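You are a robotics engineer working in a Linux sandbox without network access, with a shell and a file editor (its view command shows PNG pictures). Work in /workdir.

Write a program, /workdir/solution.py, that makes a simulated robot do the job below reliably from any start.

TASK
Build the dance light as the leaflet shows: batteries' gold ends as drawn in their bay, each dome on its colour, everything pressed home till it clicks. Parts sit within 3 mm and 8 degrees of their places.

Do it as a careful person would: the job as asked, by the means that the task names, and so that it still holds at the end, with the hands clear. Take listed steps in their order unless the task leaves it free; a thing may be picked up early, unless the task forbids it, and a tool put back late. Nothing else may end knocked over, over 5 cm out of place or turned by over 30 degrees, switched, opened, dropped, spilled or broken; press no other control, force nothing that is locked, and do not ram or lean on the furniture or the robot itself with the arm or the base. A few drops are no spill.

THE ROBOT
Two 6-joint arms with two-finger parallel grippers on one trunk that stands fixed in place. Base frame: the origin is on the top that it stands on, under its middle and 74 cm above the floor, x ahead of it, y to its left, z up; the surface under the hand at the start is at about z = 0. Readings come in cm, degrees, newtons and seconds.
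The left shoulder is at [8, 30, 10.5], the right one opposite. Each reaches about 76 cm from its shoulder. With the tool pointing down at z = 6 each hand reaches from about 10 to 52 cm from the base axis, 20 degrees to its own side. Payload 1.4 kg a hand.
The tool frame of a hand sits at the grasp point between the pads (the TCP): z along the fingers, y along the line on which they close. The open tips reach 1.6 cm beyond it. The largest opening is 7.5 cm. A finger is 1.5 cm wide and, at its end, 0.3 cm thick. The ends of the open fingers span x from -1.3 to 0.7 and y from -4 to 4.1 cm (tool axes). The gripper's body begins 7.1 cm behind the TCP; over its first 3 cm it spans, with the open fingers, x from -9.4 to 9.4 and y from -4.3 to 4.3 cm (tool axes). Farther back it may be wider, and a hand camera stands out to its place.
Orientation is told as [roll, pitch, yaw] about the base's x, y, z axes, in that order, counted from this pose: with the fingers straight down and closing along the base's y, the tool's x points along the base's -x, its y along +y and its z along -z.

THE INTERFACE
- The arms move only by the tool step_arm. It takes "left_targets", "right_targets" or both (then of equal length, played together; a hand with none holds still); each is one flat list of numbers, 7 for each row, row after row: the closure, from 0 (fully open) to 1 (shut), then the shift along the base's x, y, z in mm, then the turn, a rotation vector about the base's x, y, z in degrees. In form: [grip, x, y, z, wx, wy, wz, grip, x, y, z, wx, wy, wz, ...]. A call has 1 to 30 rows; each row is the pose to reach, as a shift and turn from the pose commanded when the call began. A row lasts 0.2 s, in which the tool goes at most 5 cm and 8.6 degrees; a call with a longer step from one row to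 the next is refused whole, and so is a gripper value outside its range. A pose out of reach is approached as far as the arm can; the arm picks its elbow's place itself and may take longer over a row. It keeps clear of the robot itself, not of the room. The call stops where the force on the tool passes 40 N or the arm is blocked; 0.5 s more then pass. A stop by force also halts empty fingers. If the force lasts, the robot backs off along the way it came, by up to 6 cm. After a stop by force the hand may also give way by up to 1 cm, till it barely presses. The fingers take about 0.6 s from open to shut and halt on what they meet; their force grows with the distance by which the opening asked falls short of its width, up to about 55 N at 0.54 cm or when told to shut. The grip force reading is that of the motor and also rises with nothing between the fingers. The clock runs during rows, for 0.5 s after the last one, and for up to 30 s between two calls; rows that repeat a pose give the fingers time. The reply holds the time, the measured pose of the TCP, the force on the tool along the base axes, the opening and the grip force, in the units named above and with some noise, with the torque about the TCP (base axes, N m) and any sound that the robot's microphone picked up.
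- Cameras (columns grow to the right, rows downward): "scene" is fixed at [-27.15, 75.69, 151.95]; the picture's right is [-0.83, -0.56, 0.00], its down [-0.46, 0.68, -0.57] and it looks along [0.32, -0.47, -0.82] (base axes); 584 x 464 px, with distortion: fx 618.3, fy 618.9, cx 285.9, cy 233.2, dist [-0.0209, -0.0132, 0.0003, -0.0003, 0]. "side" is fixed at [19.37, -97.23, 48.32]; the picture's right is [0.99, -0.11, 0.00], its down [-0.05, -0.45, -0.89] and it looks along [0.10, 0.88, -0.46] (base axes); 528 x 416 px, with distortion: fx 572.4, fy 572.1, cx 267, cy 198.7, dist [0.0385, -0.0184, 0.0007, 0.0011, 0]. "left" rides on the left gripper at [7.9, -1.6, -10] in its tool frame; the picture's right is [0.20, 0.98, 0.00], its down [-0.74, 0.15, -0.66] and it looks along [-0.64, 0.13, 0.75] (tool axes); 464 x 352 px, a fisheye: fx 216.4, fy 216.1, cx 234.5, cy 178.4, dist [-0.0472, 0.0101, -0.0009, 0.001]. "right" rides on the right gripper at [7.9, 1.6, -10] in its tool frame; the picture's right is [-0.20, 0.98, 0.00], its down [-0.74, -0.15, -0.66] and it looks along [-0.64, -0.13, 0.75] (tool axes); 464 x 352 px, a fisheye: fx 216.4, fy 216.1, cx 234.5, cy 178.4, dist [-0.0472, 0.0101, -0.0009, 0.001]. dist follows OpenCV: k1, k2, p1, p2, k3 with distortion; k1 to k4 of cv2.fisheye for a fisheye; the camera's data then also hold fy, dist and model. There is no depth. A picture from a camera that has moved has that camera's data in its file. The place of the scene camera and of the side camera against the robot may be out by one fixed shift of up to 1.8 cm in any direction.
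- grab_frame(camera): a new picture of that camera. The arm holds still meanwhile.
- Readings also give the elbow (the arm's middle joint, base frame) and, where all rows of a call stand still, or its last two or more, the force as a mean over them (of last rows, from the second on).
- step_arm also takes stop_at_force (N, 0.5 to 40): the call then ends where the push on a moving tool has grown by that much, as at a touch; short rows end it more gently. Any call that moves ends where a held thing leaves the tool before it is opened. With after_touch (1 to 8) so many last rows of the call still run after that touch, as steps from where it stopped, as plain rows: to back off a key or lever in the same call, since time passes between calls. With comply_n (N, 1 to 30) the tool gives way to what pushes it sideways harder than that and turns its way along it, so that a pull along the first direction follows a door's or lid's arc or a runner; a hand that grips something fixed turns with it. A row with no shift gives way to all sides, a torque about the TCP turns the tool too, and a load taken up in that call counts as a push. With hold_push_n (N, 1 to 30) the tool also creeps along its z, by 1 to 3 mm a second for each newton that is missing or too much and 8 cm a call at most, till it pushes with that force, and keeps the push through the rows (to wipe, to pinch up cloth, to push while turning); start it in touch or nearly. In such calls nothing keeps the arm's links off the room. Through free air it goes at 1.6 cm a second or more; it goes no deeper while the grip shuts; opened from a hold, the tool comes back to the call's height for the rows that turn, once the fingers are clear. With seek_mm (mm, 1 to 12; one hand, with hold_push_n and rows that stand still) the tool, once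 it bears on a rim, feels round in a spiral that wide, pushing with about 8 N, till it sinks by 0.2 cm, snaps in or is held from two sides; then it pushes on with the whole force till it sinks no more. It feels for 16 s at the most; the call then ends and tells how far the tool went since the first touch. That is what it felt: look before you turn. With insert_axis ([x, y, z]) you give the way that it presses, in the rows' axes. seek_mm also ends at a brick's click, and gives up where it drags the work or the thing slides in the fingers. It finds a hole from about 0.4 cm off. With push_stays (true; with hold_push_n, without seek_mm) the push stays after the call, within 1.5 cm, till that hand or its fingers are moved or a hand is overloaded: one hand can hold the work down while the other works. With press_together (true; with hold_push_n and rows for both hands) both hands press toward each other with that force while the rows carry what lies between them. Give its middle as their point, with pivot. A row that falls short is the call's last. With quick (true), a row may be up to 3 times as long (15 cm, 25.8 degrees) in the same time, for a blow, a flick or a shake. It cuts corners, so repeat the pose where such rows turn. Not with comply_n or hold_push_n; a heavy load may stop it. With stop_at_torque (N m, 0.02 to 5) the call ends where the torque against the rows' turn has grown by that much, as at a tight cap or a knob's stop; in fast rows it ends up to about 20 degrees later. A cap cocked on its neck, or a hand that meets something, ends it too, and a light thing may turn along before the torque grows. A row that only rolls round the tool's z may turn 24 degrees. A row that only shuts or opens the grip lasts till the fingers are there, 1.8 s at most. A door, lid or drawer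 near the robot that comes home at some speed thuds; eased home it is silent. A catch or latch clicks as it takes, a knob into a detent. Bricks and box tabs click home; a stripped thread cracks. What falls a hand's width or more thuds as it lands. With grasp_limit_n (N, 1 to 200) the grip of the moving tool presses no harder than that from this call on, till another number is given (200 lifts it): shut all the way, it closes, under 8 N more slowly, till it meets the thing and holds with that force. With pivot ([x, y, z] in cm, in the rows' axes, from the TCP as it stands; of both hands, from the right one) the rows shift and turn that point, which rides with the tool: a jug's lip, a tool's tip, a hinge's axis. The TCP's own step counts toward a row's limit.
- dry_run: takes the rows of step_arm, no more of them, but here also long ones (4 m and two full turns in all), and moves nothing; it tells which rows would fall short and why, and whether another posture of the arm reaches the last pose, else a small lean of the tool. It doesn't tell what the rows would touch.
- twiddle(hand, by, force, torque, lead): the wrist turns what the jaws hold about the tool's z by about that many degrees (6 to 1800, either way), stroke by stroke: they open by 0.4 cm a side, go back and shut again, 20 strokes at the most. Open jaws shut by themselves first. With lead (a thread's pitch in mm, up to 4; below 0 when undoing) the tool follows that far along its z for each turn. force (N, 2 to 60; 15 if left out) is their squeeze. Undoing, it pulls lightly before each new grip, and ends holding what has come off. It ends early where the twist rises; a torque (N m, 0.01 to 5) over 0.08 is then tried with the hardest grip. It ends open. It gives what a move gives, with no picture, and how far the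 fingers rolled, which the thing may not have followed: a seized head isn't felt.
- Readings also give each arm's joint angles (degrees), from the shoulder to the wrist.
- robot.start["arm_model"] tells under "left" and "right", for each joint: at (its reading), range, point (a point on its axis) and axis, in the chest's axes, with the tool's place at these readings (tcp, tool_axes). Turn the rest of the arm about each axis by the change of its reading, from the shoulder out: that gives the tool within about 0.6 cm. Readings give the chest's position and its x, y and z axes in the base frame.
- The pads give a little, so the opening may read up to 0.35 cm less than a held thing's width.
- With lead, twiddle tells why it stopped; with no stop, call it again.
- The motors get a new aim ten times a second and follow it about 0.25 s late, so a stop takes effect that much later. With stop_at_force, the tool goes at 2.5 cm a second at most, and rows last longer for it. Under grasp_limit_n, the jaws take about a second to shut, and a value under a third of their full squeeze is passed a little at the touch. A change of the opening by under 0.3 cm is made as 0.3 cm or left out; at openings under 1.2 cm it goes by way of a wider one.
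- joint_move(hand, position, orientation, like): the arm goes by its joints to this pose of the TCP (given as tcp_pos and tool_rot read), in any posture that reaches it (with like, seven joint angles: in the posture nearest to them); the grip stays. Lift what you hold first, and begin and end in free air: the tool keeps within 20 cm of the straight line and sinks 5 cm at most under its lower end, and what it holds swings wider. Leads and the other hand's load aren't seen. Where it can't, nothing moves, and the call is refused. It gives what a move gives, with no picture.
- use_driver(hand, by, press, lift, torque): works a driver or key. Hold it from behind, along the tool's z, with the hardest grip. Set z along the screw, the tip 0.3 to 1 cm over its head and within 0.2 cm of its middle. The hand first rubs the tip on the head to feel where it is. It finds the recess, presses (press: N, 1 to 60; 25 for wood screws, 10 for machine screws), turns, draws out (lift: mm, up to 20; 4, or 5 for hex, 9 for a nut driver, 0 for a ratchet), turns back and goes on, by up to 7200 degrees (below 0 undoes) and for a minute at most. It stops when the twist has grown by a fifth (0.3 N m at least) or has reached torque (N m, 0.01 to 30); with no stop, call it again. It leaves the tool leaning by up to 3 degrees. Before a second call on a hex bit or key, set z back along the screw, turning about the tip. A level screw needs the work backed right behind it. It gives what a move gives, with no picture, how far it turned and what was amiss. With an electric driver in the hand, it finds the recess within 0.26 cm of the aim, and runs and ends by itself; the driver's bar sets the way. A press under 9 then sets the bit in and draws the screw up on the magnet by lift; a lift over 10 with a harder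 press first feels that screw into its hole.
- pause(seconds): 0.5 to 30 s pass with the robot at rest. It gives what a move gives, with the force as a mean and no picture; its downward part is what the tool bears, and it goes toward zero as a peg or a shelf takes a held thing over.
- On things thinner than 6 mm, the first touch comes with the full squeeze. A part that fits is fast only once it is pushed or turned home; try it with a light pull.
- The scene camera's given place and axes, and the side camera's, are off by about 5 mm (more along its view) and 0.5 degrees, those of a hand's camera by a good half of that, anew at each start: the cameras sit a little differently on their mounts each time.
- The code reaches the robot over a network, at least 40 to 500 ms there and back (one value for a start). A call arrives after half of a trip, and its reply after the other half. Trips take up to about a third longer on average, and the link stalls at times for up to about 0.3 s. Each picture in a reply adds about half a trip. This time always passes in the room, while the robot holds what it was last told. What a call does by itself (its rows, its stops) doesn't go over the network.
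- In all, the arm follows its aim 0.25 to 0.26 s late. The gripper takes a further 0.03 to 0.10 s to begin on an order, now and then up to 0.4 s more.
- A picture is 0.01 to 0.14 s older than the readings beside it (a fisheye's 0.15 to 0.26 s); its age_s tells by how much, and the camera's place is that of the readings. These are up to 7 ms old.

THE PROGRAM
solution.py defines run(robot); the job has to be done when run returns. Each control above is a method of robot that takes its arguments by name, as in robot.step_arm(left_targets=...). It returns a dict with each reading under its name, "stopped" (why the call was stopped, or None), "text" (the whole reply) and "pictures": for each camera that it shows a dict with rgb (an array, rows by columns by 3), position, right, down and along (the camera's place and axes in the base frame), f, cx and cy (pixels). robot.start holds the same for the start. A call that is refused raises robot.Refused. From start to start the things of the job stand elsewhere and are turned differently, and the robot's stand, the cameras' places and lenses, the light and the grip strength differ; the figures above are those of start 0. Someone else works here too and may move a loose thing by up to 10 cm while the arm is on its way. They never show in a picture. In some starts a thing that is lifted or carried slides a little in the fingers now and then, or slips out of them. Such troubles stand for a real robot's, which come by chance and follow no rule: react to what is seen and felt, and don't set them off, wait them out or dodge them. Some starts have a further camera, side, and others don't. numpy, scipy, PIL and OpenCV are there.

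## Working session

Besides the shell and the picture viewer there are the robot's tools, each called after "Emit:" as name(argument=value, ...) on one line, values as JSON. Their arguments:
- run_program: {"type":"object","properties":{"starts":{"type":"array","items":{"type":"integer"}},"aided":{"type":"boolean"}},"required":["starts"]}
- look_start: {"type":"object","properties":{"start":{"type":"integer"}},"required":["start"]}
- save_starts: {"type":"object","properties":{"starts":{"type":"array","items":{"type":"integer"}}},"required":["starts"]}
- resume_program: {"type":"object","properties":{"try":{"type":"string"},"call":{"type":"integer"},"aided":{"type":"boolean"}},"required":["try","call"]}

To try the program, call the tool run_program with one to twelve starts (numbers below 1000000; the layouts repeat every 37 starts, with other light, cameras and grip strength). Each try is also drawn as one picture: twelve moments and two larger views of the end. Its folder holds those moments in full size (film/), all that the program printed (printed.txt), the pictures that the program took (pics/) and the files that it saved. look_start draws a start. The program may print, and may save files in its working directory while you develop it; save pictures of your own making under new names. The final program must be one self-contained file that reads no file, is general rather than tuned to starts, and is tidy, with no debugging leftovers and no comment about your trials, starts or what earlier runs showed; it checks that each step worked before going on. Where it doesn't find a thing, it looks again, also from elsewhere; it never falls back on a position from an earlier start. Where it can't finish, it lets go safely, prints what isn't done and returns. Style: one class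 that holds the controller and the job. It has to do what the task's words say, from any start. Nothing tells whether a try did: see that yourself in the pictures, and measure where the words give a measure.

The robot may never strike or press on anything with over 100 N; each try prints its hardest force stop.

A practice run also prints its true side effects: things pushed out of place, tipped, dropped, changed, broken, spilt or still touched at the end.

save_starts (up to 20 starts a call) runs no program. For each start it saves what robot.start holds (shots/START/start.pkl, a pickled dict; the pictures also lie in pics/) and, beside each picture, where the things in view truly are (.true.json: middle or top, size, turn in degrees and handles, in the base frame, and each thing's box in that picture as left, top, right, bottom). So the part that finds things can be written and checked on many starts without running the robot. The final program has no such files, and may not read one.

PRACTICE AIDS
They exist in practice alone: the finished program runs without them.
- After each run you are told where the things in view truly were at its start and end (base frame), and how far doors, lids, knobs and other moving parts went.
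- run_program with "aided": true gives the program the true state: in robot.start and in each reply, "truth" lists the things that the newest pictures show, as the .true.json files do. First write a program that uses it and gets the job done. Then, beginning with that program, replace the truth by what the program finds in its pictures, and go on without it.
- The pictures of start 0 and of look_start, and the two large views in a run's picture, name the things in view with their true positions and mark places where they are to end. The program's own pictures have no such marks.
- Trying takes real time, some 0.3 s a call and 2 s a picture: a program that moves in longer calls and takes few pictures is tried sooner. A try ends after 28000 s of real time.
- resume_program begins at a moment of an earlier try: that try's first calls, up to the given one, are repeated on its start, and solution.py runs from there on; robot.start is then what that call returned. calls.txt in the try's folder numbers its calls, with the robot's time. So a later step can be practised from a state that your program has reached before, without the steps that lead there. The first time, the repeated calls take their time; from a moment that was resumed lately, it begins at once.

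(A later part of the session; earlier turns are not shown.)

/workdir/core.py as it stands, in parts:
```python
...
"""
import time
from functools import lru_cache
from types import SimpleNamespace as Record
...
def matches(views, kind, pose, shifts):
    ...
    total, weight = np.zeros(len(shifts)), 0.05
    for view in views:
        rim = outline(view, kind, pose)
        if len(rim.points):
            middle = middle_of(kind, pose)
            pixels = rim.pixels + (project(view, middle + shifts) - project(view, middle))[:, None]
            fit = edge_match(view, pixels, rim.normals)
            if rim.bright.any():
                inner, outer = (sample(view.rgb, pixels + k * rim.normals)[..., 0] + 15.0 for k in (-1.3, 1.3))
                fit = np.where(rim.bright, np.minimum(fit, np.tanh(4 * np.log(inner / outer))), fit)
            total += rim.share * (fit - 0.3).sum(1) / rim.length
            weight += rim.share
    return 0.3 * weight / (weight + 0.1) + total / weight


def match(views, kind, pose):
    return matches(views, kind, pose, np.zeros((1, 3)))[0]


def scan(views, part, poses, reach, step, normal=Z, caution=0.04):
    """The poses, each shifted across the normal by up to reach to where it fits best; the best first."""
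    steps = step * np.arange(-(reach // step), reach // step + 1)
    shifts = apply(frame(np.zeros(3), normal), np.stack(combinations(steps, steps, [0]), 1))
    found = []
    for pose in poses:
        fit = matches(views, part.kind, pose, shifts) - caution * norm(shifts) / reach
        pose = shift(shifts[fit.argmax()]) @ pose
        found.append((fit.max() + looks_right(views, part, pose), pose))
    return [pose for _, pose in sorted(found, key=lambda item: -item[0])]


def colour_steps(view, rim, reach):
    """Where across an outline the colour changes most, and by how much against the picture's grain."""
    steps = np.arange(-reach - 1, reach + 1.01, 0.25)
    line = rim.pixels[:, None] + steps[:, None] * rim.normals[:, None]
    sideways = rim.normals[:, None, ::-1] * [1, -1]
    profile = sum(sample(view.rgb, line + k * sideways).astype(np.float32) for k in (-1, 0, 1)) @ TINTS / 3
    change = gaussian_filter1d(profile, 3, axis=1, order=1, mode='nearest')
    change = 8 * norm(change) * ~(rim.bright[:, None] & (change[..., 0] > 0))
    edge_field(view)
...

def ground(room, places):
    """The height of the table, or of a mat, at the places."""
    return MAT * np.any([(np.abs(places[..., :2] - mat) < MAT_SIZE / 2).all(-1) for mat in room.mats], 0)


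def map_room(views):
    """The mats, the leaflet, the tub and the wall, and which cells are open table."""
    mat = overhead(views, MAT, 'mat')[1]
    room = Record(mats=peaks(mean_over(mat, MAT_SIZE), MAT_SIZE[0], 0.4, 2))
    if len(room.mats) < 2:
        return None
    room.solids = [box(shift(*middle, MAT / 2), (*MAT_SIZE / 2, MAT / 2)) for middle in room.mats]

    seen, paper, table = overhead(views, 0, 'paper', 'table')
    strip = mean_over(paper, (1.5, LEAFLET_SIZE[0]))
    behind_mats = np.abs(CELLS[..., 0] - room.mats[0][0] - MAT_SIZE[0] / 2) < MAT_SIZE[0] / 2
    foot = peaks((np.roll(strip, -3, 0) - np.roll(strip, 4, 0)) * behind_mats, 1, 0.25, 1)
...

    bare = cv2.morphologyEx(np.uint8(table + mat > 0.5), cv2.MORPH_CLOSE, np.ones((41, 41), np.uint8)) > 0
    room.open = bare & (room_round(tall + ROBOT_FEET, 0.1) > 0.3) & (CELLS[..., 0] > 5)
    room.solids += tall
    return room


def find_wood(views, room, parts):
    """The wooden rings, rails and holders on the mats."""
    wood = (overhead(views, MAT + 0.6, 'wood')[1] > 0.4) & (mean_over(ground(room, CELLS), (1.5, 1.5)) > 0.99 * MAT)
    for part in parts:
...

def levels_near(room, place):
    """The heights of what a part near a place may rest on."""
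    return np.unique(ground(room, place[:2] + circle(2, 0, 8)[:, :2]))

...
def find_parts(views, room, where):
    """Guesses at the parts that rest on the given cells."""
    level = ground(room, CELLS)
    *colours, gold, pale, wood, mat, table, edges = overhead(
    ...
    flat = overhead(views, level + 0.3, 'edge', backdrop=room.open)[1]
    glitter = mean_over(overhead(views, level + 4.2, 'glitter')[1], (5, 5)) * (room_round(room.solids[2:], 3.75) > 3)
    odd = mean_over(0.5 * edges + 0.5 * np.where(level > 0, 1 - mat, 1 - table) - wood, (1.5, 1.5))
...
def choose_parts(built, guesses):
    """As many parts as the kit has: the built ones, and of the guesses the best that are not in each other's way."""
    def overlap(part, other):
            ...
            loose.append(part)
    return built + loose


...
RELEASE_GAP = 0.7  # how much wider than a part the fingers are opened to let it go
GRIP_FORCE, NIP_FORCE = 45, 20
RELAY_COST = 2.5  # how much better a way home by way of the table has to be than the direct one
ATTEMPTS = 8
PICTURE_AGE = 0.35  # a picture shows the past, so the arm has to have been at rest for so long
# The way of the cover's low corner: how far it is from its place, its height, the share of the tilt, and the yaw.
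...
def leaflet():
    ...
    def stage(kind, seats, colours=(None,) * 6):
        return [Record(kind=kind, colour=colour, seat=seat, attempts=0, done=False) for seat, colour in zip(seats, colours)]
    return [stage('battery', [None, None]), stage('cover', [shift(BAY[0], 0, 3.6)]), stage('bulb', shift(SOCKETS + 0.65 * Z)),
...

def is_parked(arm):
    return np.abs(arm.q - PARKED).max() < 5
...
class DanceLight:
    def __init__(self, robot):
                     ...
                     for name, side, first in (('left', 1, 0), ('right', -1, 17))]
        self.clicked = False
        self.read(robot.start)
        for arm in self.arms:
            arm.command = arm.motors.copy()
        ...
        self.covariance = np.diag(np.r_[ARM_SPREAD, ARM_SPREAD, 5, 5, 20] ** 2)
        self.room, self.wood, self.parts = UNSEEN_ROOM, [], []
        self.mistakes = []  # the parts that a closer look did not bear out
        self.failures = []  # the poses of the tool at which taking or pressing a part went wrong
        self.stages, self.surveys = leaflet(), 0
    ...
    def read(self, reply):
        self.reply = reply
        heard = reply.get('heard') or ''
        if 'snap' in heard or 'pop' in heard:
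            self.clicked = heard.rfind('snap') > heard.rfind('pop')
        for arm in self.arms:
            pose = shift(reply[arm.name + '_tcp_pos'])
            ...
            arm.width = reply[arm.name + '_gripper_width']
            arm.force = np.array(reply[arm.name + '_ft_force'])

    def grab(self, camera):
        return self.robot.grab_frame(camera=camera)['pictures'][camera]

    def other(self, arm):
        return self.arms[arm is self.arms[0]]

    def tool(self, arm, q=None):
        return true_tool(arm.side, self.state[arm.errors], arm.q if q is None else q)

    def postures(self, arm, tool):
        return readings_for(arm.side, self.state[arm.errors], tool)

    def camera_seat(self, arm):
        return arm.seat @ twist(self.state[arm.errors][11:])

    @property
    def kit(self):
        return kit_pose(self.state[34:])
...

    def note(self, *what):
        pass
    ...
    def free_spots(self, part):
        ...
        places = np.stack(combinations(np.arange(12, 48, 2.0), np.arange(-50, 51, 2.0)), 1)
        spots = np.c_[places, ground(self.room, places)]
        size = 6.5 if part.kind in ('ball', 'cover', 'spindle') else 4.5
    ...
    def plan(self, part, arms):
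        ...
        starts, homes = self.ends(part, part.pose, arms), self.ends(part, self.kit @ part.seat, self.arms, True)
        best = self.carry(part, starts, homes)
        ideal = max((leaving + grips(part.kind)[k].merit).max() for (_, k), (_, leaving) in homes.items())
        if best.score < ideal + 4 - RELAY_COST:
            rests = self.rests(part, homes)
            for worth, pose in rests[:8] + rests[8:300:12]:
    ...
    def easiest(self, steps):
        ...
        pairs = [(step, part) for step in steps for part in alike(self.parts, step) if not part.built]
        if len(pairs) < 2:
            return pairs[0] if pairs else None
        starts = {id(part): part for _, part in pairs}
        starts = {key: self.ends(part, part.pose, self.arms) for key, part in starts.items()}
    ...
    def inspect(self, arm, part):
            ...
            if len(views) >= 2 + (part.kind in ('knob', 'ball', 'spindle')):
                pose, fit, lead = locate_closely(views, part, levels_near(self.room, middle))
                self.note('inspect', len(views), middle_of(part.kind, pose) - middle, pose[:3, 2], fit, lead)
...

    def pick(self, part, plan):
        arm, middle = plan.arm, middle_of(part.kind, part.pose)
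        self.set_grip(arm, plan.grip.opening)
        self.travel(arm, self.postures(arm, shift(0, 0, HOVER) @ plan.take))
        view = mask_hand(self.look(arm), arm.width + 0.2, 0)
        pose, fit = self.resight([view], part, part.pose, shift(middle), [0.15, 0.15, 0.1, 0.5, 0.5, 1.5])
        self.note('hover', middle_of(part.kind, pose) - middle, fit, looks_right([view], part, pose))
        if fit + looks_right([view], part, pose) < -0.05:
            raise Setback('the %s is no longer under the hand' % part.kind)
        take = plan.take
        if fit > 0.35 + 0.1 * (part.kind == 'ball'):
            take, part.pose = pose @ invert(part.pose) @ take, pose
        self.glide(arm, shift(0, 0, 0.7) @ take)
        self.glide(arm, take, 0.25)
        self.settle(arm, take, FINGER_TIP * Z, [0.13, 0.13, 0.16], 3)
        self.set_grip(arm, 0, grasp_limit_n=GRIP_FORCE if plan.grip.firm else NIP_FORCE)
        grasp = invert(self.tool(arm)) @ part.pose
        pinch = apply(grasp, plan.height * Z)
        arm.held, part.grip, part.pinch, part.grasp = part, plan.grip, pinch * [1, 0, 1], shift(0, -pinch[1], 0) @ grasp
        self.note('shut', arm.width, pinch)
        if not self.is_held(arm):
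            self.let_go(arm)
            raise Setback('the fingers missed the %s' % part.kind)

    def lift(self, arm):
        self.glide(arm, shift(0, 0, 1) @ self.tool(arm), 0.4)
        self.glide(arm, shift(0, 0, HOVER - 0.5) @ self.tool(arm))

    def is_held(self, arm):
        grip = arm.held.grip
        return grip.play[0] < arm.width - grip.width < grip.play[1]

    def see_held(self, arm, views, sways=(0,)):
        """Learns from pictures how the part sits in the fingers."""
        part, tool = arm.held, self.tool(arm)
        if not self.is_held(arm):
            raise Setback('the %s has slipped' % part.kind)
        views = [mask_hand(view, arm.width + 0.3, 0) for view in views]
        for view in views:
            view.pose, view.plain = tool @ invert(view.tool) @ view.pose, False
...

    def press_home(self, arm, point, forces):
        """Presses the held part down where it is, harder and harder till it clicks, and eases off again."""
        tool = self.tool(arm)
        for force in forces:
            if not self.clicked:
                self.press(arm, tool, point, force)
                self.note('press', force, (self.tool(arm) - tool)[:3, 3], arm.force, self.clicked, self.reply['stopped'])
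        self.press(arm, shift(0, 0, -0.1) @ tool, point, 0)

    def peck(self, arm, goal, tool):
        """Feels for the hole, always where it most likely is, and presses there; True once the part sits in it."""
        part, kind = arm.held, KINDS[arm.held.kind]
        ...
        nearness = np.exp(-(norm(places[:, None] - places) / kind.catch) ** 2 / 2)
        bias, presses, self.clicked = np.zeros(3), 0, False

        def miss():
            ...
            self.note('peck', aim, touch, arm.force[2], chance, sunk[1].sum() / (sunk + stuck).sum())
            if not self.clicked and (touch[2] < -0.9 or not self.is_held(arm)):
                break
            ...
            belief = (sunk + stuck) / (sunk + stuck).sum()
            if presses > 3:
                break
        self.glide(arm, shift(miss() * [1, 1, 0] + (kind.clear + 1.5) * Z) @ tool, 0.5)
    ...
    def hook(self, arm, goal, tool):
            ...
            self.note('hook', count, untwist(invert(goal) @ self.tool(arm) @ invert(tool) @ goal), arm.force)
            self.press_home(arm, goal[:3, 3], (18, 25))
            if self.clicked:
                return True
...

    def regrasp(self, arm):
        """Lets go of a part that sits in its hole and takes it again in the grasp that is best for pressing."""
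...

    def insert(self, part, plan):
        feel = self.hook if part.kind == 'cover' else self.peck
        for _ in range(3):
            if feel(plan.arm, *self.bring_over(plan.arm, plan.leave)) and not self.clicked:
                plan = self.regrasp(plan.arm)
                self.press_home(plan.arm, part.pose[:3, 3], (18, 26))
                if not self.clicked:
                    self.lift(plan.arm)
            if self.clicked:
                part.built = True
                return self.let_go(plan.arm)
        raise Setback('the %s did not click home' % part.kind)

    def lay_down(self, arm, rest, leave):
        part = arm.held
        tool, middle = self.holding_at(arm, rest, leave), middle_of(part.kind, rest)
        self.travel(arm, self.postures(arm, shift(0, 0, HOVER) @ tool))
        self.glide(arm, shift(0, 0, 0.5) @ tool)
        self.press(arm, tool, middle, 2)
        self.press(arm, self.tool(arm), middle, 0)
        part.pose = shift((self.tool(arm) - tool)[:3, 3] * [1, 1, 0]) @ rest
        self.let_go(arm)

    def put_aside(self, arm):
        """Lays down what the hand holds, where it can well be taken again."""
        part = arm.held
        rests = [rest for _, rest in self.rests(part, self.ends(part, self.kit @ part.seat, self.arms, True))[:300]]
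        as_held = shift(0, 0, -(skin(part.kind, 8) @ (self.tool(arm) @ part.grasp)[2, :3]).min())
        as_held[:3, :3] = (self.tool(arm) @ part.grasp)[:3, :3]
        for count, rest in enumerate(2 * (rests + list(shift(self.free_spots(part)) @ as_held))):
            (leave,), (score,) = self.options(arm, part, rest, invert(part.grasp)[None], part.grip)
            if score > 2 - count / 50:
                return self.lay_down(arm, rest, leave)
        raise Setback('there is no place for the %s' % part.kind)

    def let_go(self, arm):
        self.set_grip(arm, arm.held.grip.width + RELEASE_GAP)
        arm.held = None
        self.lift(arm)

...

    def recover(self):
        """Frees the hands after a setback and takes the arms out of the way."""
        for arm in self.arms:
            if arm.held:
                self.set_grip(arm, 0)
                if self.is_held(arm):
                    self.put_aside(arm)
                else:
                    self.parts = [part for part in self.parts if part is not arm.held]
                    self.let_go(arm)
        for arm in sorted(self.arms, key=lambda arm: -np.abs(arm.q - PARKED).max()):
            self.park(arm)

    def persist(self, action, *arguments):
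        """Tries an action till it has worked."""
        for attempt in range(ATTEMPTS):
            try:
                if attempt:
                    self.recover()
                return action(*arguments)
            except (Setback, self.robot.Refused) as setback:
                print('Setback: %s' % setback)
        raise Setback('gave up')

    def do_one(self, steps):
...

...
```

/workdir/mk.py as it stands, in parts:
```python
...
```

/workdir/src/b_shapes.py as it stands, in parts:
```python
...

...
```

```bash
cd /workdir && python3 - <<'E'
import sys; sys.path.insert(0,'/workdir')
from ed import sub
# hand model with swept fingers
sub('b_shapes.py','''def hand_balls(side, width):
    """The gripper and its camera as balls (x, y, z, radius) in the tool's axes."""''','''def hand_balls(side, width, stroke=0.0):
    """The gripper and its camera as balls (x, y, z, radius) in the tool's axes, with the fingers shutting by a stroke."""''')
sub('b_shapes.py',"fingers += [(x, sign * width / 2, z, radius) for x in (edge, PAD / 2)]","fingers += [(x, sign * (width - stroke) / 2, z, radius) for x in (edge, PAD / 2)]")
sub('k_control.py','''    def gap(self, arm, q, width=None, ignore=None, load=True, now=False):
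        """How far the arm, with what it holds, is from everything else at each posture."""
        balls, other = hand_balls(arm.side, arm.width if width is None else width), self.other(arm)
        if load and arm.held:
            rim = apply(arm.held.grasp, skin(arm.held.kind, 8))
            balls = np.vstack([balls, np.c_[rim, np.zeros(len(rim))]])
        middles, radii = arm_balls(arm.side, q + self.state[arm.errors][:6])
        points = np.concatenate([apply(self.tool(arm, q), balls[:, :3]), middles], 1)
''','''    def gap(self, arm, q, balls=None, ignore=None, sag=0.0, now=False):
        """How far the arm is from everything else at each posture; its hand is as it is now unless given as balls."""
        other = self.other(arm)
        if balls is None:
            load = apply(arm.held.grasp, skin(arm.held.kind, 8)) if arm.held else np.zeros((0, 3))
            balls = np.vstack([hand_balls(arm.side, arm.width), np.c_[load, np.zeros(len(load))]])
        middles, radii = arm_balls(arm.side, q + self.state[arm.errors][:6])
        points = np.concatenate([apply(self.tool(arm, q), balls[:, :3]), middles], 1) - sag * Z
''')
sub('m_plan.py',"def rate(self, arm, part, tools, width, goal=None):","def rate(self, arm, part, tools, grip, goal=None):")
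sub('m_plan.py',"""            gap = self.gap(arm, q, min(width, OPENING), ignore=part, load=False)
""","""            width = grip.opening if goal is None else min(grip.opening, grip.width + RELEASE_GAP)
            balls = hand_balls(arm.side, width, width - grip.width)
            gap = self.gap(arm, q, balls, part, sag=0.15 * (goal is not None))
""")
sub('m_plan.py',"self.own_gap(arm, q + wound, hand_balls(arm.side, width))","self.own_gap(arm, q + wound, balls)")
sub('m_plan.py',"tools, grip.width + RELEASE_GAP if home else grip.opening, pose if home else None)","tools, grip, pose if home else None)")
sub('m_plan.py',"@ holds[usable], grip.opening).max(2)","@ holds[usable], grip).max(2)")
sub('b_shapes.py',"grips=[(1.4, (0.85, 1.05), DEPTHS, 0, 110)]","grips=[(1.4, (0.95, 1.1), DEPTHS, 0, 110)]")
# upside down rests
sub('b_shapes.py',"#   stands  its own heights when it is found upright, foot that at which it may be stood on the table, if at all",
"#   stands  its own heights when it is found upright, below zero if on its head\n#   foot    the height at which it may be stood on the table, if at all")
sub('b_shapes.py',"middle=1.6, width=2.8, stands=[0],","middle=1.6, width=2.8, stands=[0, -3.4],")
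sub('b_shapes.py',"middle=0.9, width=2.0, stands=[0],","middle=0.9, width=2.0, stands=[0, -1.8],")
sub('b_shapes.py',"    return np.concatenate([shift(0, 0, np.array(KINDS[kind].stands)), lying])","    stands = np.array(KINDS[kind].stands)\n    return np.concatenate([shift(0, 0, abs(stands)) @ turn(1, 180 * (stands < 0)), lying])")
s=open('src/b_shapes.py').read()
a=s.index('@lru_cache(None)\ndef grips'); b=s.index('def resting_poses')
s=s[:a]+'''@lru_cache(None)
def grips(kind):
    """The ways to hold a part: the tool's poses in the part's axes and their merit.

    Only the first grip is firm enough to press the part home. The others serve to get it out of an awkward place.
    """
    def grip(holds, merit, heights, width, room, firm=False, play=(-0.42, 0.12)):
        return Record(holds=holds, merit=merit + np.zeros(len(holds)), heights=heights + np.zeros(len(holds)), firm=firm,
                      width=width, opening=min(width + room, OPENING), play=play)

    def across(lean, depth, height):
        return turn(2, 90 * (kind == 'cover')) @ shift(0, 0, height) @ turn(1, lean) @ DOWN @ shift(0, 0, depth - FINGER_TIP)
    width, heights, least, most = KINDS[kind].grip
    leans = np.arange(-120, 121, 5 if kind in ('bulb', 'dome') else 10)
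    lean, depth, height = combinations(leans[(abs(leans) >= least) & (abs(leans) <= most)], (0.3, 0.45, 0.7), heights)
    holds, merit = across(lean, depth, height), 6 * (depth - 0.3) - 3 * (height - heights[0]) * (kind != 'spindle')
    if kind == 'ball':
        room = norm(apply(holds, hand_balls(1, width)[:, :3])).min(1) - KINDS[kind].width / 2
        merit += 12 * np.minimum(room - 0.25, 0) - 99 * (room < -0.1)
    found = [grip(holds, merit, height, width, 2.6 if kind == 'ball' else 1.4, firm=True)]
    found[0].leans = lean
    if kind == 'ball':
        lean, roll = combinations(np.arange(0, 181, 15), np.arange(0, 360, 20))
        holds = turn(1, lean) @ turn(2, roll) @ DOWN @ shift(0, 0, -FINGER_TIP - NIP)
        holds = holds[distance(part_solids(kind, np.eye(4))[1], apply(holds, hand_balls(1, OPENING)[:, :3])).min(1) > 1]
        found.append(grip(holds, -6, 0, NIP_WIDTH, 1, play=(-1.3, 0.28)))
    elif kind != 'cover':
        lean, depth = combinations(np.arange(-165, 181, 15), (0.15, 0.35))
        found.append(grip(across(lean, depth, KINDS[kind].middle), 6 * depth - 6, KINDS[kind].middle, width, 0.7))
    if kind == 'bulb':
        holds = shift(0, 0, 0.65) @ turn(0, [90, -90]) @ shift(0, 0, 0.4 - FINGER_TIP)
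        found.append(grip(holds, -5, 0.65, 2.5, 0.9))
    return found


'''+s[b:]
import re
s=re.sub(r"grips=\[\((.*?), DEPTHS, (\d+), (\d+)\)\]",r"grip=(\1, \2, \3)",s)
s=s.replace("DEPTHS = (0.3, 0.45, 0.7)\n","").replace("#   grips   where to hold it: width, heights, how far the fingertips pass the axis, and the hand's least and most lean","#   grip    where to hold it: the width there, the heights, and the hand's least and most lean")
s=s.replace("NIP = 1.15  # the ball is too big for the fingers, but their tips can nip it this far short of its middle","NIP, NIP_WIDTH = 1.25, 7.2  # the globe is too big for the fingers, but their tips can nip it short of its middle")
open('src/b_shapes.py','w').write(s)
E
sed -n '/^KINDS/,/^PLATE/p' src/b_shapes.py
```

```text
KINDS = {
    'battery': Record(pieces=[[(1.3, -2.5), (1.3, 2.2)], [(0.35, 2.2), (0.35, 2.5)]], blocks=[(1.3, -2.5, 2.5)],
                      coat=[('gold', 1.2), ('gold', 1.7), ('grey', -0.4), ('grey', -1.6)], least=0.4,
                      middle=0.0, width=2.6, stands=[2.5], foot=None, grip=(2.6, (0,), 60, 120),
                      nose=0, clear=3.2, rim=1.2, catch=0.25),
    'cover': Record(coat=[('grey', 0.3)], least=0.42, middle=0.3, width=1.2, stands=[], foot=None,
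                    grip=(1.2, (1.1,), 0, 40), nose=0, clear=0.4, rim=0.4, catch=0.2),
    'bulb': Record(pieces=[[(0.7, 0)] + arc(0.7, 1.2, 0.7, 0, 90, 6), [(0.27, -0.6), (0.27, 0)]],
                   blocks=[(0.3, -0.6, 0), (0.7, 0, 1.8)], coat=[('white', 0.35), ('white', 0.9), ('white', 1.4)], least=0.42,
                   middle=0.9, width=1.4, stands=[0.75], foot=None, grip=(1.4, (0.95, 1.1), 0, 110),
                   nose=-0.6, clear=0.65, rim=0.5, catch=0.12),
    'dome': Record(pieces=[[(1.4, 0)] + arc(1.4, 2.1, 1.3, 0, 90, 7)], blocks=[(1.4, 0, 2.7), (1.05, 2.7, 3.4)],
                   coat=[(None, 0.8), (None, 1.7), (None, 2.6)], least=0.5,
                   middle=1.6, width=2.8, stands=[0, -3.4], foot=0, grip=(2.8, (1.6,), 0, 110),
                   nose=0, clear=2.6, rim=0.6, catch=0.14),
    'knob': Record(pieces=[[(1.0, 0), (1.0, 1.8)]], blocks=[(1.0, 0, 1.8)], coat=[('white', 0.6), ('white', 1.3)], least=0.56,
                   middle=0.9, width=2.0, stands=[0, -1.8], foot=0, grip=(2.0, (1.1,), 0, 110),
                   nose=0, clear=1.0, rim=0.95, catch=0.12),
    'spindle': Record(pieces=[[(0.6, 0.3), (0.6, 5.1)], [(0.9, 0), (0.9, 0.3)], [(0.38, 5.1), (0.38, 6.35)],
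                              [(0.38, -1.2), (0.38, 0)]], blocks=[(0.9, 0, 0.3), (0.6, -1.2, 6.35)], coat=[], least=0.4,
                      middle=2.6, width=1.2, stands=[1.2], foot=None, grip=(1.2, (2.0, 3.0), 0, 110),
                      nose=-1.2, clear=1.2, rim=1.2, catch=0.1),
    'ball': Record(pieces=[arc(3.97, 0, 3.97, -90, 90, 19), [(0.95, 3.8), (0.95, 5.85)], [(0.9, -4.25), (0.9, -3.8)],
                           [(0.95, 5.85)], [(0.9, -4.25)], [(0.42, -4.25)]],
                   blocks=[(1.0, -4.25, 5.9)], coat=[], least=0.36,
                   middle=0.0, width=7.9, stands=[4.53, 4.25], foot=4.25, grip=(1.95, (5.0, 5.25), 0, 105),
                   nose=-4.25, clear=1.3, rim=1.2, catch=0.12),
}
BALL_LYING = 3.78  # the height of its middle where the ball lies on its globe
NIP, NIP_WIDTH = 1.25, 7.2  # the globe is too big for the fingers, but their tips can nip it short of its middle
WANTED = {'battery': 2, 'bulb': 6}
PLATE, FIN = np.array([3.2, 5.7, 0.15]), np.array([0.5, 1.8, 0.75])
```

```bash
cd /workdir && python3 - <<'E'
import sys; sys.path.insert(0,'/workdir')
from ed import sub
sub('a_geometry.py',"import time\n","import re\nimport time\n")
sub('k_control.py',"        self.clicked = False\n        self.read(robot.start)\n","        self.room, self.wood, self.parts = UNSEEN_ROOM, [], []\n        self.read(robot.start)\n")
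sub('k_control.py',"        self.room, self.wood, self.parts = UNSEEN_ROOM, [], []\n        self.mistakes","        self.mistakes")
sub('k_control.py','''        heard = reply.get('heard') or ''
        if 'snap' in heard or 'pop' in heard:
            self.clicked = heard.rfind('snap') > heard.rfind('pop')
''','')
sub('k_control.py','''            arm.force = np.array(reply[arm.name + '_ft_force'])

    def grab(self, camera):
        return self.robot.grab_frame(camera=camera)['pictures'][camera]
''','''            arm.force = np.array(reply[arm.name + '_ft_force'])
        self.listen(reply)

    def listen(self, reply):
        """Keeps track of which parts are fast: a snap is a part going home, a pop is one coming loose."""
        def how_far(part):
            return min(norm(middle_of(part.kind, self.place_of(part)) - self.tool(arm)[:3, 3]) for arm in self.arms)
        for sound in re.findall('snap|pop', reply.get('heard') or ''):
            held = [arm.held for arm in self.arms if arm.held]
            built = sorted((part for part in self.parts if part.built and not is_covered(part, self.parts)), key=how_far)
            for part in [part for part in held + built if part.fast == (sound == 'pop')][:1]:
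                part.fast = sound == 'snap'
                self.note(sound, part.kind, part.colour)

    def grab(self, camera):
        reply = self.robot.grab_frame(camera=camera)
        self.listen(reply)
        return reply['pictures'][camera]
''')
sub('k_control.py',"seat=seat, attempts=0, done=False)","seat=seat, attempts=0)")
sub('k_control.py','''def is_parked(arm):''','''def is_covered(part, parts):
    """Whether a part that is built in has another built in over it."""
    lid = {'battery': 'cover', 'bulb': 'dome'}.get(part.kind)
    return any(other.built and other.kind == lid and norm((other.seat - part.seat)[:2, 3]) < 3 for other in parts)


def is_parked(arm):''')
sub('k_control.py',"ATTEMPTS = 8\n","ATTEMPTS, PATIENCE = 10, 12000  # how often a step is tried, and for how many seconds the job\n")

s=open('src/n_handle.py').read()
a=s.index('    def pick('); b=s.index('    def lift(')
s=s[:a]+'''    def pick(self, part, plan):
        """Takes hold of a part, with a last look at it from just above."""
        arm, middle, take = plan.arm, middle_of(part.kind, part.pose), plan.take
        self.set_grip(arm, plan.grip.opening)
        self.travel(arm, self.postures(arm, shift(0, 0, HOVER) @ take))
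        view = mask_hand(self.look(arm), arm.width + 0.2, 0)
        if not hidden(view, middle[None], self.room.solids + kit_solids(self.kit)[:4])[0]:
            pose, fit = self.resight([view], part, part.pose, shift(middle), [0.15, 0.15, 0.1, 0.5, 0.5, 1.5])
            self.note('hover', middle_of(part.kind, pose) - middle, fit, looks_right([view], part, pose))
            if fit + looks_right([view], part, pose) < -0.05:
                raise Setback('the %s is no longer under the hand' % part.kind)
            if fit > 0.35 + 0.1 * (part.kind == 'ball'):
                take, part.pose = pose @ invert(part.pose) @ take, pose
        self.glide(arm, shift(0, 0, 0.7) @ take)
        self.glide(arm, take, 0.25)
        self.settle(arm, take, FINGER_TIP * Z, [0.13, 0.13, 0.16], 3)
        self.set_grip(arm, 0, grasp_limit_n=GRIP_FORCE if plan.grip.firm else NIP_FORCE)
        if plan.grip.width == NIP_WIDTH:
            self.nip_deeper(arm)
        grasp = invert(self.tool(arm)) @ part.pose
        pinch = apply(grasp, plan.height * Z)
        arm.held, part.grip, part.pinch, part.grasp = part, plan.grip, pinch * [1, 0, 1], shift(0, -pinch[1], 0) @ grasp
        part.built = False
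        self.note('shut', arm.width, pinch)
        if not self.is_held(arm) or plan.grip.firm and arm.width < plan.grip.width - 0.25:
            self.let_go(arm)
            raise Setback('the fingers missed the %s' % part.kind)

    def nip_deeper(self, arm):
        """Goes deeper over the ball's globe till the opening shows that the fingertips have enough of it."""
        for _ in range(2):
            if NIP_WIDTH - 1.3 < arm.width < NIP_WIDTH - 0.12:
                now, wanted = np.sqrt(BALL_LYING ** 2 - (np.array([arm.width, NIP_WIDTH]) + 0.15) ** 2 / 4)
                self.note('nip', arm.width, now - wanted)
                self.set_grip(arm, OPENING)
                self.glide(arm, self.tool(arm) @ shift(0, 0, min(now - wanted, 0.7)), 0.15)
                self.set_grip(arm, 0)

'''+s[b:]
a=s.index('    def press_home('); b=s.index('    def peck(')
s=s[:a]+'''    def press_home(self, arm, point, forces):
        """Presses the held part down where it is, harder and harder till it clicks, and eases off without pulling."""
        tool, sunk = self.tool(arm), 0.1
        for force in forces:
            if not arm.held.fast:
                self.press(arm, tool, point, force)
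                sunk = max(0.1, (tool - self.tool(arm))[2, 3] - FLEX * force)
                self.note('press', force, (self.tool(arm) - tool)[:3, 3], arm.force, arm.held.fast, self.reply['stopped'])
        self.press(arm, shift(0, 0, -sunk) @ tool, point, 0)

'''+s[b:]
a=s.index('    def regrasp('); b=s.index('    def lay_down(')
s=s[:a]+'''    def insert(self, part, plan):
        """Leaves the held part in its place, pressed home if this grasp can do that."""
        feel = self.hook if part.kind == 'cover' else self.peck
        for _ in range(3 if part.kind in ('cover', 'ball') else 2):
            if feel(plan.arm, *self.bring_over(plan.arm, plan.leave)):
                return self.let_go(plan.arm, built=True)
            if self.unfastened():
                raise Setback('a %s has come loose' % self.unfastened()[0].kind)
        raise Setback('the %s did not click home' % part.kind)

    def unfastened(self):
        return [part for part in self.parts if part.built and not part.fast]

    def fasten(self, part):
        """Takes a part that sits loose in its place in the grasp that is best for pressing, and presses it home."""
        self.find_base(self.arms[int(self.kit[1, 3] < 0)])
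        homes = self.ends(part, self.kit @ part.seat, self.arms, True)
        plan = self.carry(part, homes, homes)
        part.pose, plan.take = shift(0, 0, 0.3) @ self.kit @ part.seat, shift(0, 0, 0.3) @ plan.take
        self.note('fasten', part.kind, plan.arm.name, plan.take[:3, 2], plan.score)
        try:
            self.pick(part, plan)
        except Setback:
            part.built = False
            self.failures.append(plan.leave)
            raise
        self.press_home(plan.arm, part.pose[:3, 3], (18, 26))
        if part.fast:
            return self.let_go(plan.arm, built=True)
        self.failures.append(plan.leave)
        self.lift(plan.arm)
        self.insert(part, plan)

'''+s[b:]
s=s.replace("        bias, presses, self.clicked = np.zeros(3), 0, False\n","        bias, presses = np.zeros(3), 0\n").replace("        self.clicked = False\n","")
s=s.replace("if not self.clicked and (touch[2] < -0.9 or not self.is_held(arm)):","if not part.fast and not (-0.9 < touch[2] < kind.rim + 0.7 + 9 * (count < 2) and self.is_held(arm)):")
s=s.replace("            if presses > 3:\n","            if presses > 3 or self.unfastened():\n")
s=s.replace('''            self.press_home(arm, goal[:3, 3], (18, 25))
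            if self.clicked:''','''            self.press_home(arm, goal[:3, 3], (18, 25))
            if arm.held.fast:''')
s=s.replace("self.clicked","part.fast")
s=s.replace('''    def let_go(self, arm):
        self.set_grip(arm, arm.held.grip.width + RELEASE_GAP)
        arm.held = None
''','''    def let_go(self, arm, built=False):
        self.set_grip(arm, arm.held.grip.width + RELEASE_GAP)
        arm.held.built, arm.held = built, None
''')
s=s.replace("locate_closely(views, part, levels_near(self.room, middle))","locate_closely(views, part, levels_near(self.room.floors + self.deck(), middle))")
open('src/n_handle.py','w').write(s)
sub('k_control.py',"GRIP_FORCE, NIP_FORCE = 45, 20\n","GRIP_FORCE, NIP_FORCE = 45, 20\nFLEX = 0.016  # how far the hand seems to sink for each newton that it presses with\n")

s=open('src/p_job.py').read()
a=s.index('    def recover('); b=s.index('    def stand_clear(')
s=s[:a]+'''    def recover(self):
        """Frees the hands after a setback and takes the arms out of the way."""
        for arm in self.arms:
            if arm.held and arm.held.fast:
                self.let_go(arm, built=True)
            if arm.held:
                self.set_grip(arm, 0)
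                if self.is_held(arm):
                    self.put_aside(arm)
                else:
                    self.parts = [part for part in self.parts if part is not arm.held]
                    self.let_go(arm)
        for arm in sorted(self.arms, key=lambda arm: -np.abs(arm.q - PARKED).max()):
            self.park(arm)

    def persist(self, action):
        """Tries an action till it has worked."""
        for attempt in range(ATTEMPTS):
            try:
                if attempt:
                    self.recover()
                return action()
            except (Setback, self.robot.Refused) as setback:
                print('Setback: %s' % setback)
        raise Setback('gave up')

    def steps_left(self):
        """For each stage that is not complete, the steps that are still to do."""
        stages = [[step for step in steps if not any(part.fast and part.seat is step.seat for part in self.parts)]
                  for steps in self.stages]
        return [steps for steps in stages if steps]

    def do_one(self):
        """Does one of the steps that may come next."""
        if self.unfastened():
            return self.fasten(self.unfastened()[0])
        for steps in self.steps_left()[:1]:
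            if len([part for part in self.parts if part.kind == steps[0].kind and not part.built]) < len(steps):
                self.take_stock()
            step, part = self.easiest(steps)
            self.note('=====', step.kind, step.colour, step.seat[:3, 3], part.pose[:3, 3])
            step.attempts, part.seat = step.attempts + 1, step.seat
            self.build_in(part)

    def prepare(self):
        self.persist(self.get_ready)
        self.persist(self.take_stock)
        for step, seat in zip(self.stages[0], self.persist(self.battery_seats)):
            step.seat = seat

    def build(self):
        """Does the steps of the leaflet in their order; within a stage the order is free."""
        try:
            self.prepare()
            while self.steps_left() and self.reply['time'] < PATIENCE:
                self.persist(self.do_one)
        except Setback:
            pass
        self.stand_clear()
        left = [' '.join(filter(None, (step.colour, step.kind))) for steps in self.steps_left() for step in steps]
        print('Not done: ' + ', '.join(left) if left else 'The dance light is built.')

'''+s[b:]
open('src/p_job.py','w').write(s)
sub('m_plan.py','''        if len(pairs) < 2:
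            return pairs[0] if pairs else None
''','''        if not pairs:
            raise Setback('no %s is to be found' % steps[0].kind)
        if len(pairs) == 1:
            return pairs[0]
''')
sub('m_plan.py','''        best = self.carry(part, starts, homes)
''','''        best = self.carry(part, starts, homes)
        if part.kind == 'bulb' and 0.14 < abs(part.pose[2, 2]) < 0.97:  # it is too small for its tilt to be seen well
            best.score -= 5
''')
# floors
sub('e_room.py','''def ground(room, places):
    """The height of the table, or of a mat, at the places."""
    return MAT * np.any([(np.abs(places[..., :2] - mat) < MAT_SIZE / 2).all(-1) for mat in room.mats], 0)
''','''def ground(floors, places):
    """The height at the places of the table, or of the highest of some level blocks on it."""
    return np.max([(np.abs((places[..., :2] - floor.pose[:2, 3]) @ floor.pose[:2, :2]) < floor.half[:2]).all(-1)
                   * (floor.pose[2, 3] + floor.half[2]) for floor in floors], 0)
''')
sub('e_room.py','''    room = Record(mats=peaks(mean_over(mat, MAT_SIZE), MAT_SIZE[0], 0.4, 2))
    if len(room.mats) < 2:
        return None
    room.solids = [box(shift(*middle, MAT / 2), (*MAT_SIZE / 2, MAT / 2)) for middle in room.mats]
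''','''    mats = peaks(mean_over(mat, MAT_SIZE), MAT_SIZE[0], 0.4, 2)
    if len(mats) < 2:
        return None
''')
sub('e_room.py',"room.mats[0][0]","mats[0][0]")
sub('e_room.py','''    room.open = bare & (room_round(tall + ROBOT_FEET, 0.1) > 0.3) & (CELLS[..., 0] > 5)
    room.solids += tall
    return room
''','''    floors = [box(shift(*middle, MAT / 2), (*MAT_SIZE / 2, MAT / 2)) for middle in mats]
    return Record(floors=floors, tall=tall, solids=floors + tall,
                  open=(bare | (seen < 0.01) & near_base) & (room_round(tall + ROBOT_FEET, 0.1) > 0.3) & (CELLS[..., 0] > 5))
'''.replace("(bare | (seen < 0.01) & near_base)","(bare | covered)"))
sub('e_room.py','''def map_room(views):
    """The mats, the leaflet, the tub and the wall, and which cells are open table."""''','''def map_room(views, covered):
    """The mats, the leaflet, the tub and the wall, and which cells are open table, besides those that the base covers."""''')
sub('e_room.py',"np.uint8(table + mat > 0.5)","np.uint8((table + mat > 0.5) | covered)")
sub('e_room.py',"open=(bare | covered) &","open=bare &")
sub('e_room.py',"ground(room, CELLS), (1.5","ground(room.floors, CELLS), (1.5")
sub('e_room.py','''def levels_near(room, place):''','''def levels_near(floors, place):''')
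sub('e_room.py',"np.unique(ground(room, place[:2]","np.unique(ground(floors, place[:2]")
sub('e_room.py',"levels_near(room, place)","levels_near(room.floors, place)")
sub('e_room.py',"level = ground(room, CELLS)","level = ground(room.floors, CELLS)")
sub('e_room.py',"room.solids[2:]","room.tall")
sub('m_plan.py',"ground(self.room, ","ground(self.room.floors, ",0)
s=open('src/k_control.py').read()
a=s.index("        for view in views:\n            blank_out"); b=s.index("    def note(")
s=s[:a]+'''        for view in views:
            blank_out(view, apply(self.kit, KIT_SIZE * np.stack(combinations((-1, 0, 1), (-1, 0, 1), (0, 1)), 1)), 1)
        covered = room_round([box(self.kit, KIT_SIZE)], 1) < 0
        if self.room is UNSEEN_ROOM:
            self.room = map_room(views, covered) or UNSEEN_ROOM
            if self.room is UNSEEN_ROOM:
                raise Setback('the mats and the leaflet are not to be seen')
        built, known = ([part for part in self.parts if part.built == state] for state in (True, False))
        guesses = find_parts(views, self.room, ~covered)
        if self.surveys > 1 and sum(part.fit > 0 for part in choose_parts(built, guesses)) + len(built) < sum(map(len, self.stages)):
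            guesses += self.search_base(built, covered)
        for part in guesses:
            part.fit -= 0.15 * sum(norm((other.pose - part.pose)[:3, 3]) < 2 for other in alike(self.mistakes, part))
        for part in known:
            part.fit = min(part.fit - 0.1, -0.05)
        loose = choose_parts(built, guesses + known)
        self.parts, self.wood = built + loose, find_wood(views, self.room, loose)
        self.note('stock', [(part.kind, part.colour, round(part.fit, 2), middle_of(part.kind, part.pose)) for part in loose])

    def deck(self):
        """The blocks of the base on which a part may come to lie."""
        shut = any(part.built and part.kind == 'cover' for part in self.parts)
        return kit_solids(self.kit)[:4] + [box(self.kit, (*KIT_SIZE[:2], TOP if shut else BAY[2]))]

    def search_base(self, built, covered):
        """Guesses at loose parts on the base itself."""
        spots = apply(self.kit, KIT_SIZE * np.stack(combinations(np.linspace(-1, 1, 7), np.linspace(-1, 1, 5), [1]), 1))
        arm = self.arms[int(self.kit[1, 3] < 0)]
        views = self.survey(arm, spots, 24, 4)
        self.park(arm)
        taken = [solid for part in built if part.kind != 'cover' for solid in part_solids(part.kind, self.place_of(part))]
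        room = Record(floors=self.deck(), tall=self.room.tall, open=self.room.open)
        guesses = find_parts(views, room, covered & (room_round(taken + self.room.tall, TOP + 1.2) > 0.3)) if views else []
        for part in guesses:
            part.fit -= 0.1
        return guesses

'''+s[b:]
open('src/k_control.py','w').write(s)
sub('e_room.py','''    """As many parts as the kit has: the built ones, and of the guesses the best that are not in each other's way."""''','''    """The best of the guesses that are not in each other's way, as many as the kit has besides the built parts."""''')
sub('e_room.py',"    return built + loose\n","    return loose\n")
E
python3 - <<'E'
s=open('/workdir/dev.py').read()
s=s.replace("def do_one(s,steps):","def do_one(s):").replace("super().do_one(steps)","super().do_one()")
s=s.replace("        if s.only: s.stages=[st for st in s.stages if st[0].kind in s.only]\n","")
s=s.replace("    def do_one(s):","""    limit=4200
    def steps_left(s):
        L=super().steps_left()
        return [st for st in L if not s.only or st[0].kind in s.only]
    def persist(s,action):
        def guarded():
            if s.reply['time']>s.limit and action!=s.recover: s.note('DEV LIMIT'); raise Setback('dev limit')
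            return action()
        return super().persist(guarded)
    def do_one(s):""")
s=s.replace("        core.print=s.say\n","        core.print=s.say; cv2.setNumThreads(1)\n")
open('/workdir/dev.py','w').write(s)
E
python3 build.py; grep -n 'clicked\|\.done\|room\.mats\|self\.like' core.py; sed -n '/^def find_kit/,/^def gold/p' src/c_kitvision.py | head -5; grep -n "def " src/c_kitvision.py; nproc; python3 -c "
import numpy,threadpoolctl; print(threadpoolctl.threadpool_info())" 2>&1 | cut -c1-300
```

```text
2015:        """Sets the cover into its close recess with one corner first, then presses; True once it has clicked."""
def find_kit(view, domed):
    """The rough pose of the base from the ring of colours, and the pixels of the discs that were matched."""
    spots = [[blob for blob in blobs(view, mask, TOP + 1.4 * (colour in domed)) if 2 < blob.area < 22]
             for colour, mask in colour_masks(view).items()]
    best = (3.0, None, None)
3:def camera_pose(picture):
10:def make_view(picture):
27:def blank_out(view, points, grow=3):
34:def mask_hand(view, width, grow=3):
43:def is_free(view, pixels):
47:def table_greys(view):
55:def balanced(view):
60:def colour_masks(view, least=0.5):
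68:def blobs(view, mask, height):
82:def find_kit(view, domed):
107:def find_edges(image, pixels, normals, reach):
117:def about_hub(six):
121:def align_to_spots(view, kit, matches, domed):
127:    def misfit(six):
132:def fit_discs(view, camera, solids):
156:        def misfit(x):
174:def foot(side, errors):
178:def true_tool(side, errors, q):
183:def readings_for(side, errors, tool):
189:def kit_pose(three):
193:def jacobian(function, x, step=1e-3):
2
Traceback (most recent call last):
  File "<string>", line 2, in <module>
    import numpy,threadpoolctl; print(threadpoolctl.threadpool_info())
    ^^^^^^^^^^^^^^^^^^^^^^^^^^
ModuleNotFoundError: No module named 'threadpoolctl'
```

```bash
cd /workdir && python3 - <<'E'
import sys; sys.path.insert(0,'/workdir')
from ed import sub
sub('k_control.py',"tall=self.room.tall, open=self.room.open)","tall=self.room.tall, open=np.ones_like(covered))")
sub('k_control.py','''        other = self.other(arm)
        if goal is not PARKED and''','''        other = self.other(arm)
        if np.isnan(goal).any():
            raise NoWay('the %s arm is too short' % arm.name)
        if goal is not PARKED and''')
sub('n_handle.py','''        try:
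            self.pick(part, plan)
        except Setback:
            part.built = False''','''        try:
            if not np.isfinite(plan.score):
                raise NoWay('there is no way to press the %s' % part.kind)
            self.pick(part, plan)
        except Setback:
            part.built = False''')
sub('p_job.py',"except (Setback, self.robot.Refused) as setback:","except (Setback, ValueError, self.robot.Refused) as setback:")
s=open('/workdir/dev.py').read()
s=s.replace("            return action()\n","            try: return action()\n            except Setback: raise\n            except Exception: s.note('TRACE',traceback.format_exc()); raise\n")
open('/workdir/dev.py','w').write(s)
s=open('/workdir/mk.py').read().replace("import builtins,pickle,time","import builtins,pickle,time,traceback"); open('/workdir/mk.py','w').write(s)
sub('/workdir/t79.py',"room=map_room(W)","room=map_room(W,room_round([box(kit,KIT_SIZE)],1)<0)")
sub('/workdir/t79.py',"room,kit),open(f'sv/{run}.pkl','wb'))","room,kit),open(f'sv/{run}.pkl','wb'))\n    pickle.dump(d,open(f'sv/{run}.ctl','wb'))")
E
python3 build.py; export OMP_NUM_THREADS=1 OPENBLAS_NUM_THREADS=1; python3 t79.py '031*'
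cat > t83.py <<'E'
"""offline planner test: t83.py GLOB"""
from t69 import *
def world(run):
    W,room,kit=load(run); d=pickle.load(open(f'sv/{run}.ctl','rb')); d.room=room; d.failures=[]; d.mistakes=[]; d.note=lambda *a:None
    try: d.parts,d.wood=pickle.load(open(f'sv/{run}.parts','rb'))
    except FileNotFoundError:
        d.parts=choose_parts([],find_parts(W,room,room_round([box(kit,KIT_SIZE)],1)>0)); d.wood=find_wood(W,room,d.parts); pickle.dump((d.parts,d.wood),open(f'sv/{run}.parts','wb'))
    d.state[34:]=*apply(kit,HUB)[:2],heading(kit[:3,0])
    old=d.stages; d.stages=leaflet()
    for a,b in zip(d.stages[0],old[0]): a.seat=b.seat
    for a in d.arms: a.q=PARKED.copy(); a.held=None; a.width=7.5
    return d
def simulate(d,route=True):
    out=[]
    while d.steps_left():
        steps=d.steps_left()[0]; step,part=d.easiest(steps); part.seat=step.seat; txt=step.kind[:2]
        for k in range(3):
            plan=d.plan(part,d.arms); txt+=':%.0f'%max(plan.score,-99)+('' if plan.grip.firm else 'r')
            if not np.isfinite(plan.score): break
            if route:
                a=plan.arm; a.width=plan.grip.opening
                try:
                    q=d.postures(a,shift(0,0,HOVER)@plan.take); d.route(a,q); a.q=q; a.held=part; part.grasp=invert(plan.take)@part.pose; a.width=plan.grip.width
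                    q=d.postures(a,shift(0,0,HOVER+(KINDS[part.kind].clear if plan.rest is None else 0))@plan.leave)
                    if joint_margin(q)>0: d.route(a,q); a.q=q
                    a.held=None
                except NoWay: txt+='NOWAY'
                a.held=None; a.q=PARKED.copy()
            if plan.rest is None: break
            part.pose=plan.rest; txt+='>'
        part.built=part.fast=True; out.append(txt)
    return out
if __name__=='__main__':
  for f in sorted(sum([glob.glob('sv/'+g+'.pkl') for g in sys.argv[1:]],[]),key=lambda f:int(f.split('start')[1][:-4])):
    d=world(f[3:-4]); t=time.process_time(); o=simulate(d); print(f[3:-4].split('start')[1],'%.0fs'%(time.process_time()-t),' '.join(o),flush=True)
E
(python3 t83.py '031_start1*' > /tmp/a.txt 2>&1 &  python3 t83.py '031_start[2-9]*' > /tmp/b.txt 2>&1; wait); cat /tmp/a.txt /tmp/b.txt
```

```text
Still running in the background as job /tmp/bash_jobs.1000/c82bc46234d4 (pid 10574).
```

```bash
cd /workdir; cat /tmp/a.txt /tmp/b.txt
```

```text
10 112s ba:10 ba:9 co:9 bu:11 bu:5 bu:5 bu:4 bu:4 bu:-2>:1 do:7>:12 do:7>:10 do:5>:10 do:6>:10 do:6>:10>:12 do:7>:12 kn:11 sp:14 ba:9>:12
Traceback (most recent call last):
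  File "/workdir/t83.py", line 35, in <module>
    d=world(f[3:-4]); t=time.process_time(); o=simulate(d); print(f[3:-4].split('start')[1],'%.0fs'%(time.process_time()-t),' '.join(o),flush=True)
                                               ~~~~~~~~^^^
  File "/workdir/t83.py", line 16, in simulate
    steps=d.steps_left()[0]; step,part=d.easiest(steps); part.seat=step.seat; txt=step.kind[:2]
                                       ~~~~~~~~~^^^^^^^
  File "/workdir/core.py", line 1780, in easiest
    raise Setback('no %s is to be found' % steps[0].kind)
core.Setback: no spindle is to be found
3 86s ba:10 ba:9 co:11 bu:5 bu:4 bu:4 bu:0>:3 bu:-1>:1 bu:-1>:2 do:10 do:9 do:9 do:7>:10 do:7>:10 do:7>:10 kn:4>:7>:11 sp:12 ba:12
4 112s ba:10 ba:7>:10 co:9 bu:4 bu:3 bu:3 bu:1>:3 bu:-2>:1 bu:-1>:2 do:10 do:-5 do:-2>:10 do:7>:10 do:0r>:10>:12 do:9>:12 kn:10 sp:14 ba:12
6 101s ba:7 ba:7>:10 co:12 bu:3 bu:1 bu:-0 bu:-1>:1 bu:-1>:1 bu:-1r>:2 do:10 do:8 do:7>:10 do:0 do:3>:10 do:10>:12 kn:11 sp:13NOWAY ba:12
9 78s ba:10 ba:10 co:10 bu:7 bu:4 bu:2 bu:-0>:2 bu:-1>:1 bu:-1r>:2 do:10 do:10>:12 do:10>:12 do:2r>:10 do:-4>:10 do:7>:9 kn:8>:11 sp:13 ba:11
26 125s ba:7 ba:7>:10 co:5 bu:4 bu:1>:3 bu:-2r>:1 bu:-1>:2 bu:-1>:1 bu:-1>:2 do:7>:10 do:-3r>:12 do:3>:12 do:2>:12 do:5>:12 do:-99 kn:10 sp:13NOWAY ba:12
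27 124s ba:8 ba:5>:10 co:11 bu:10 bu:4 bu:2 bu:-1>:2 bu:-1r>:2 bu:-1r>:2 do:9>:12 do:-99 do:6>:12 do:8>:12 do:-99 do:7>:10 kn:8 sp:14 ba:4r>:8
34 150s ba:10 ba:10 co:11 bu:3NOWAY bu:3 bu:2 bu:1 bu:-1>:2 bu:-1>:1 do:10 do:7 do:7>:10 do:7>:10 do:7>:10 do:5>:10>:12 kn:8 sp:13 ba:9>:12
```

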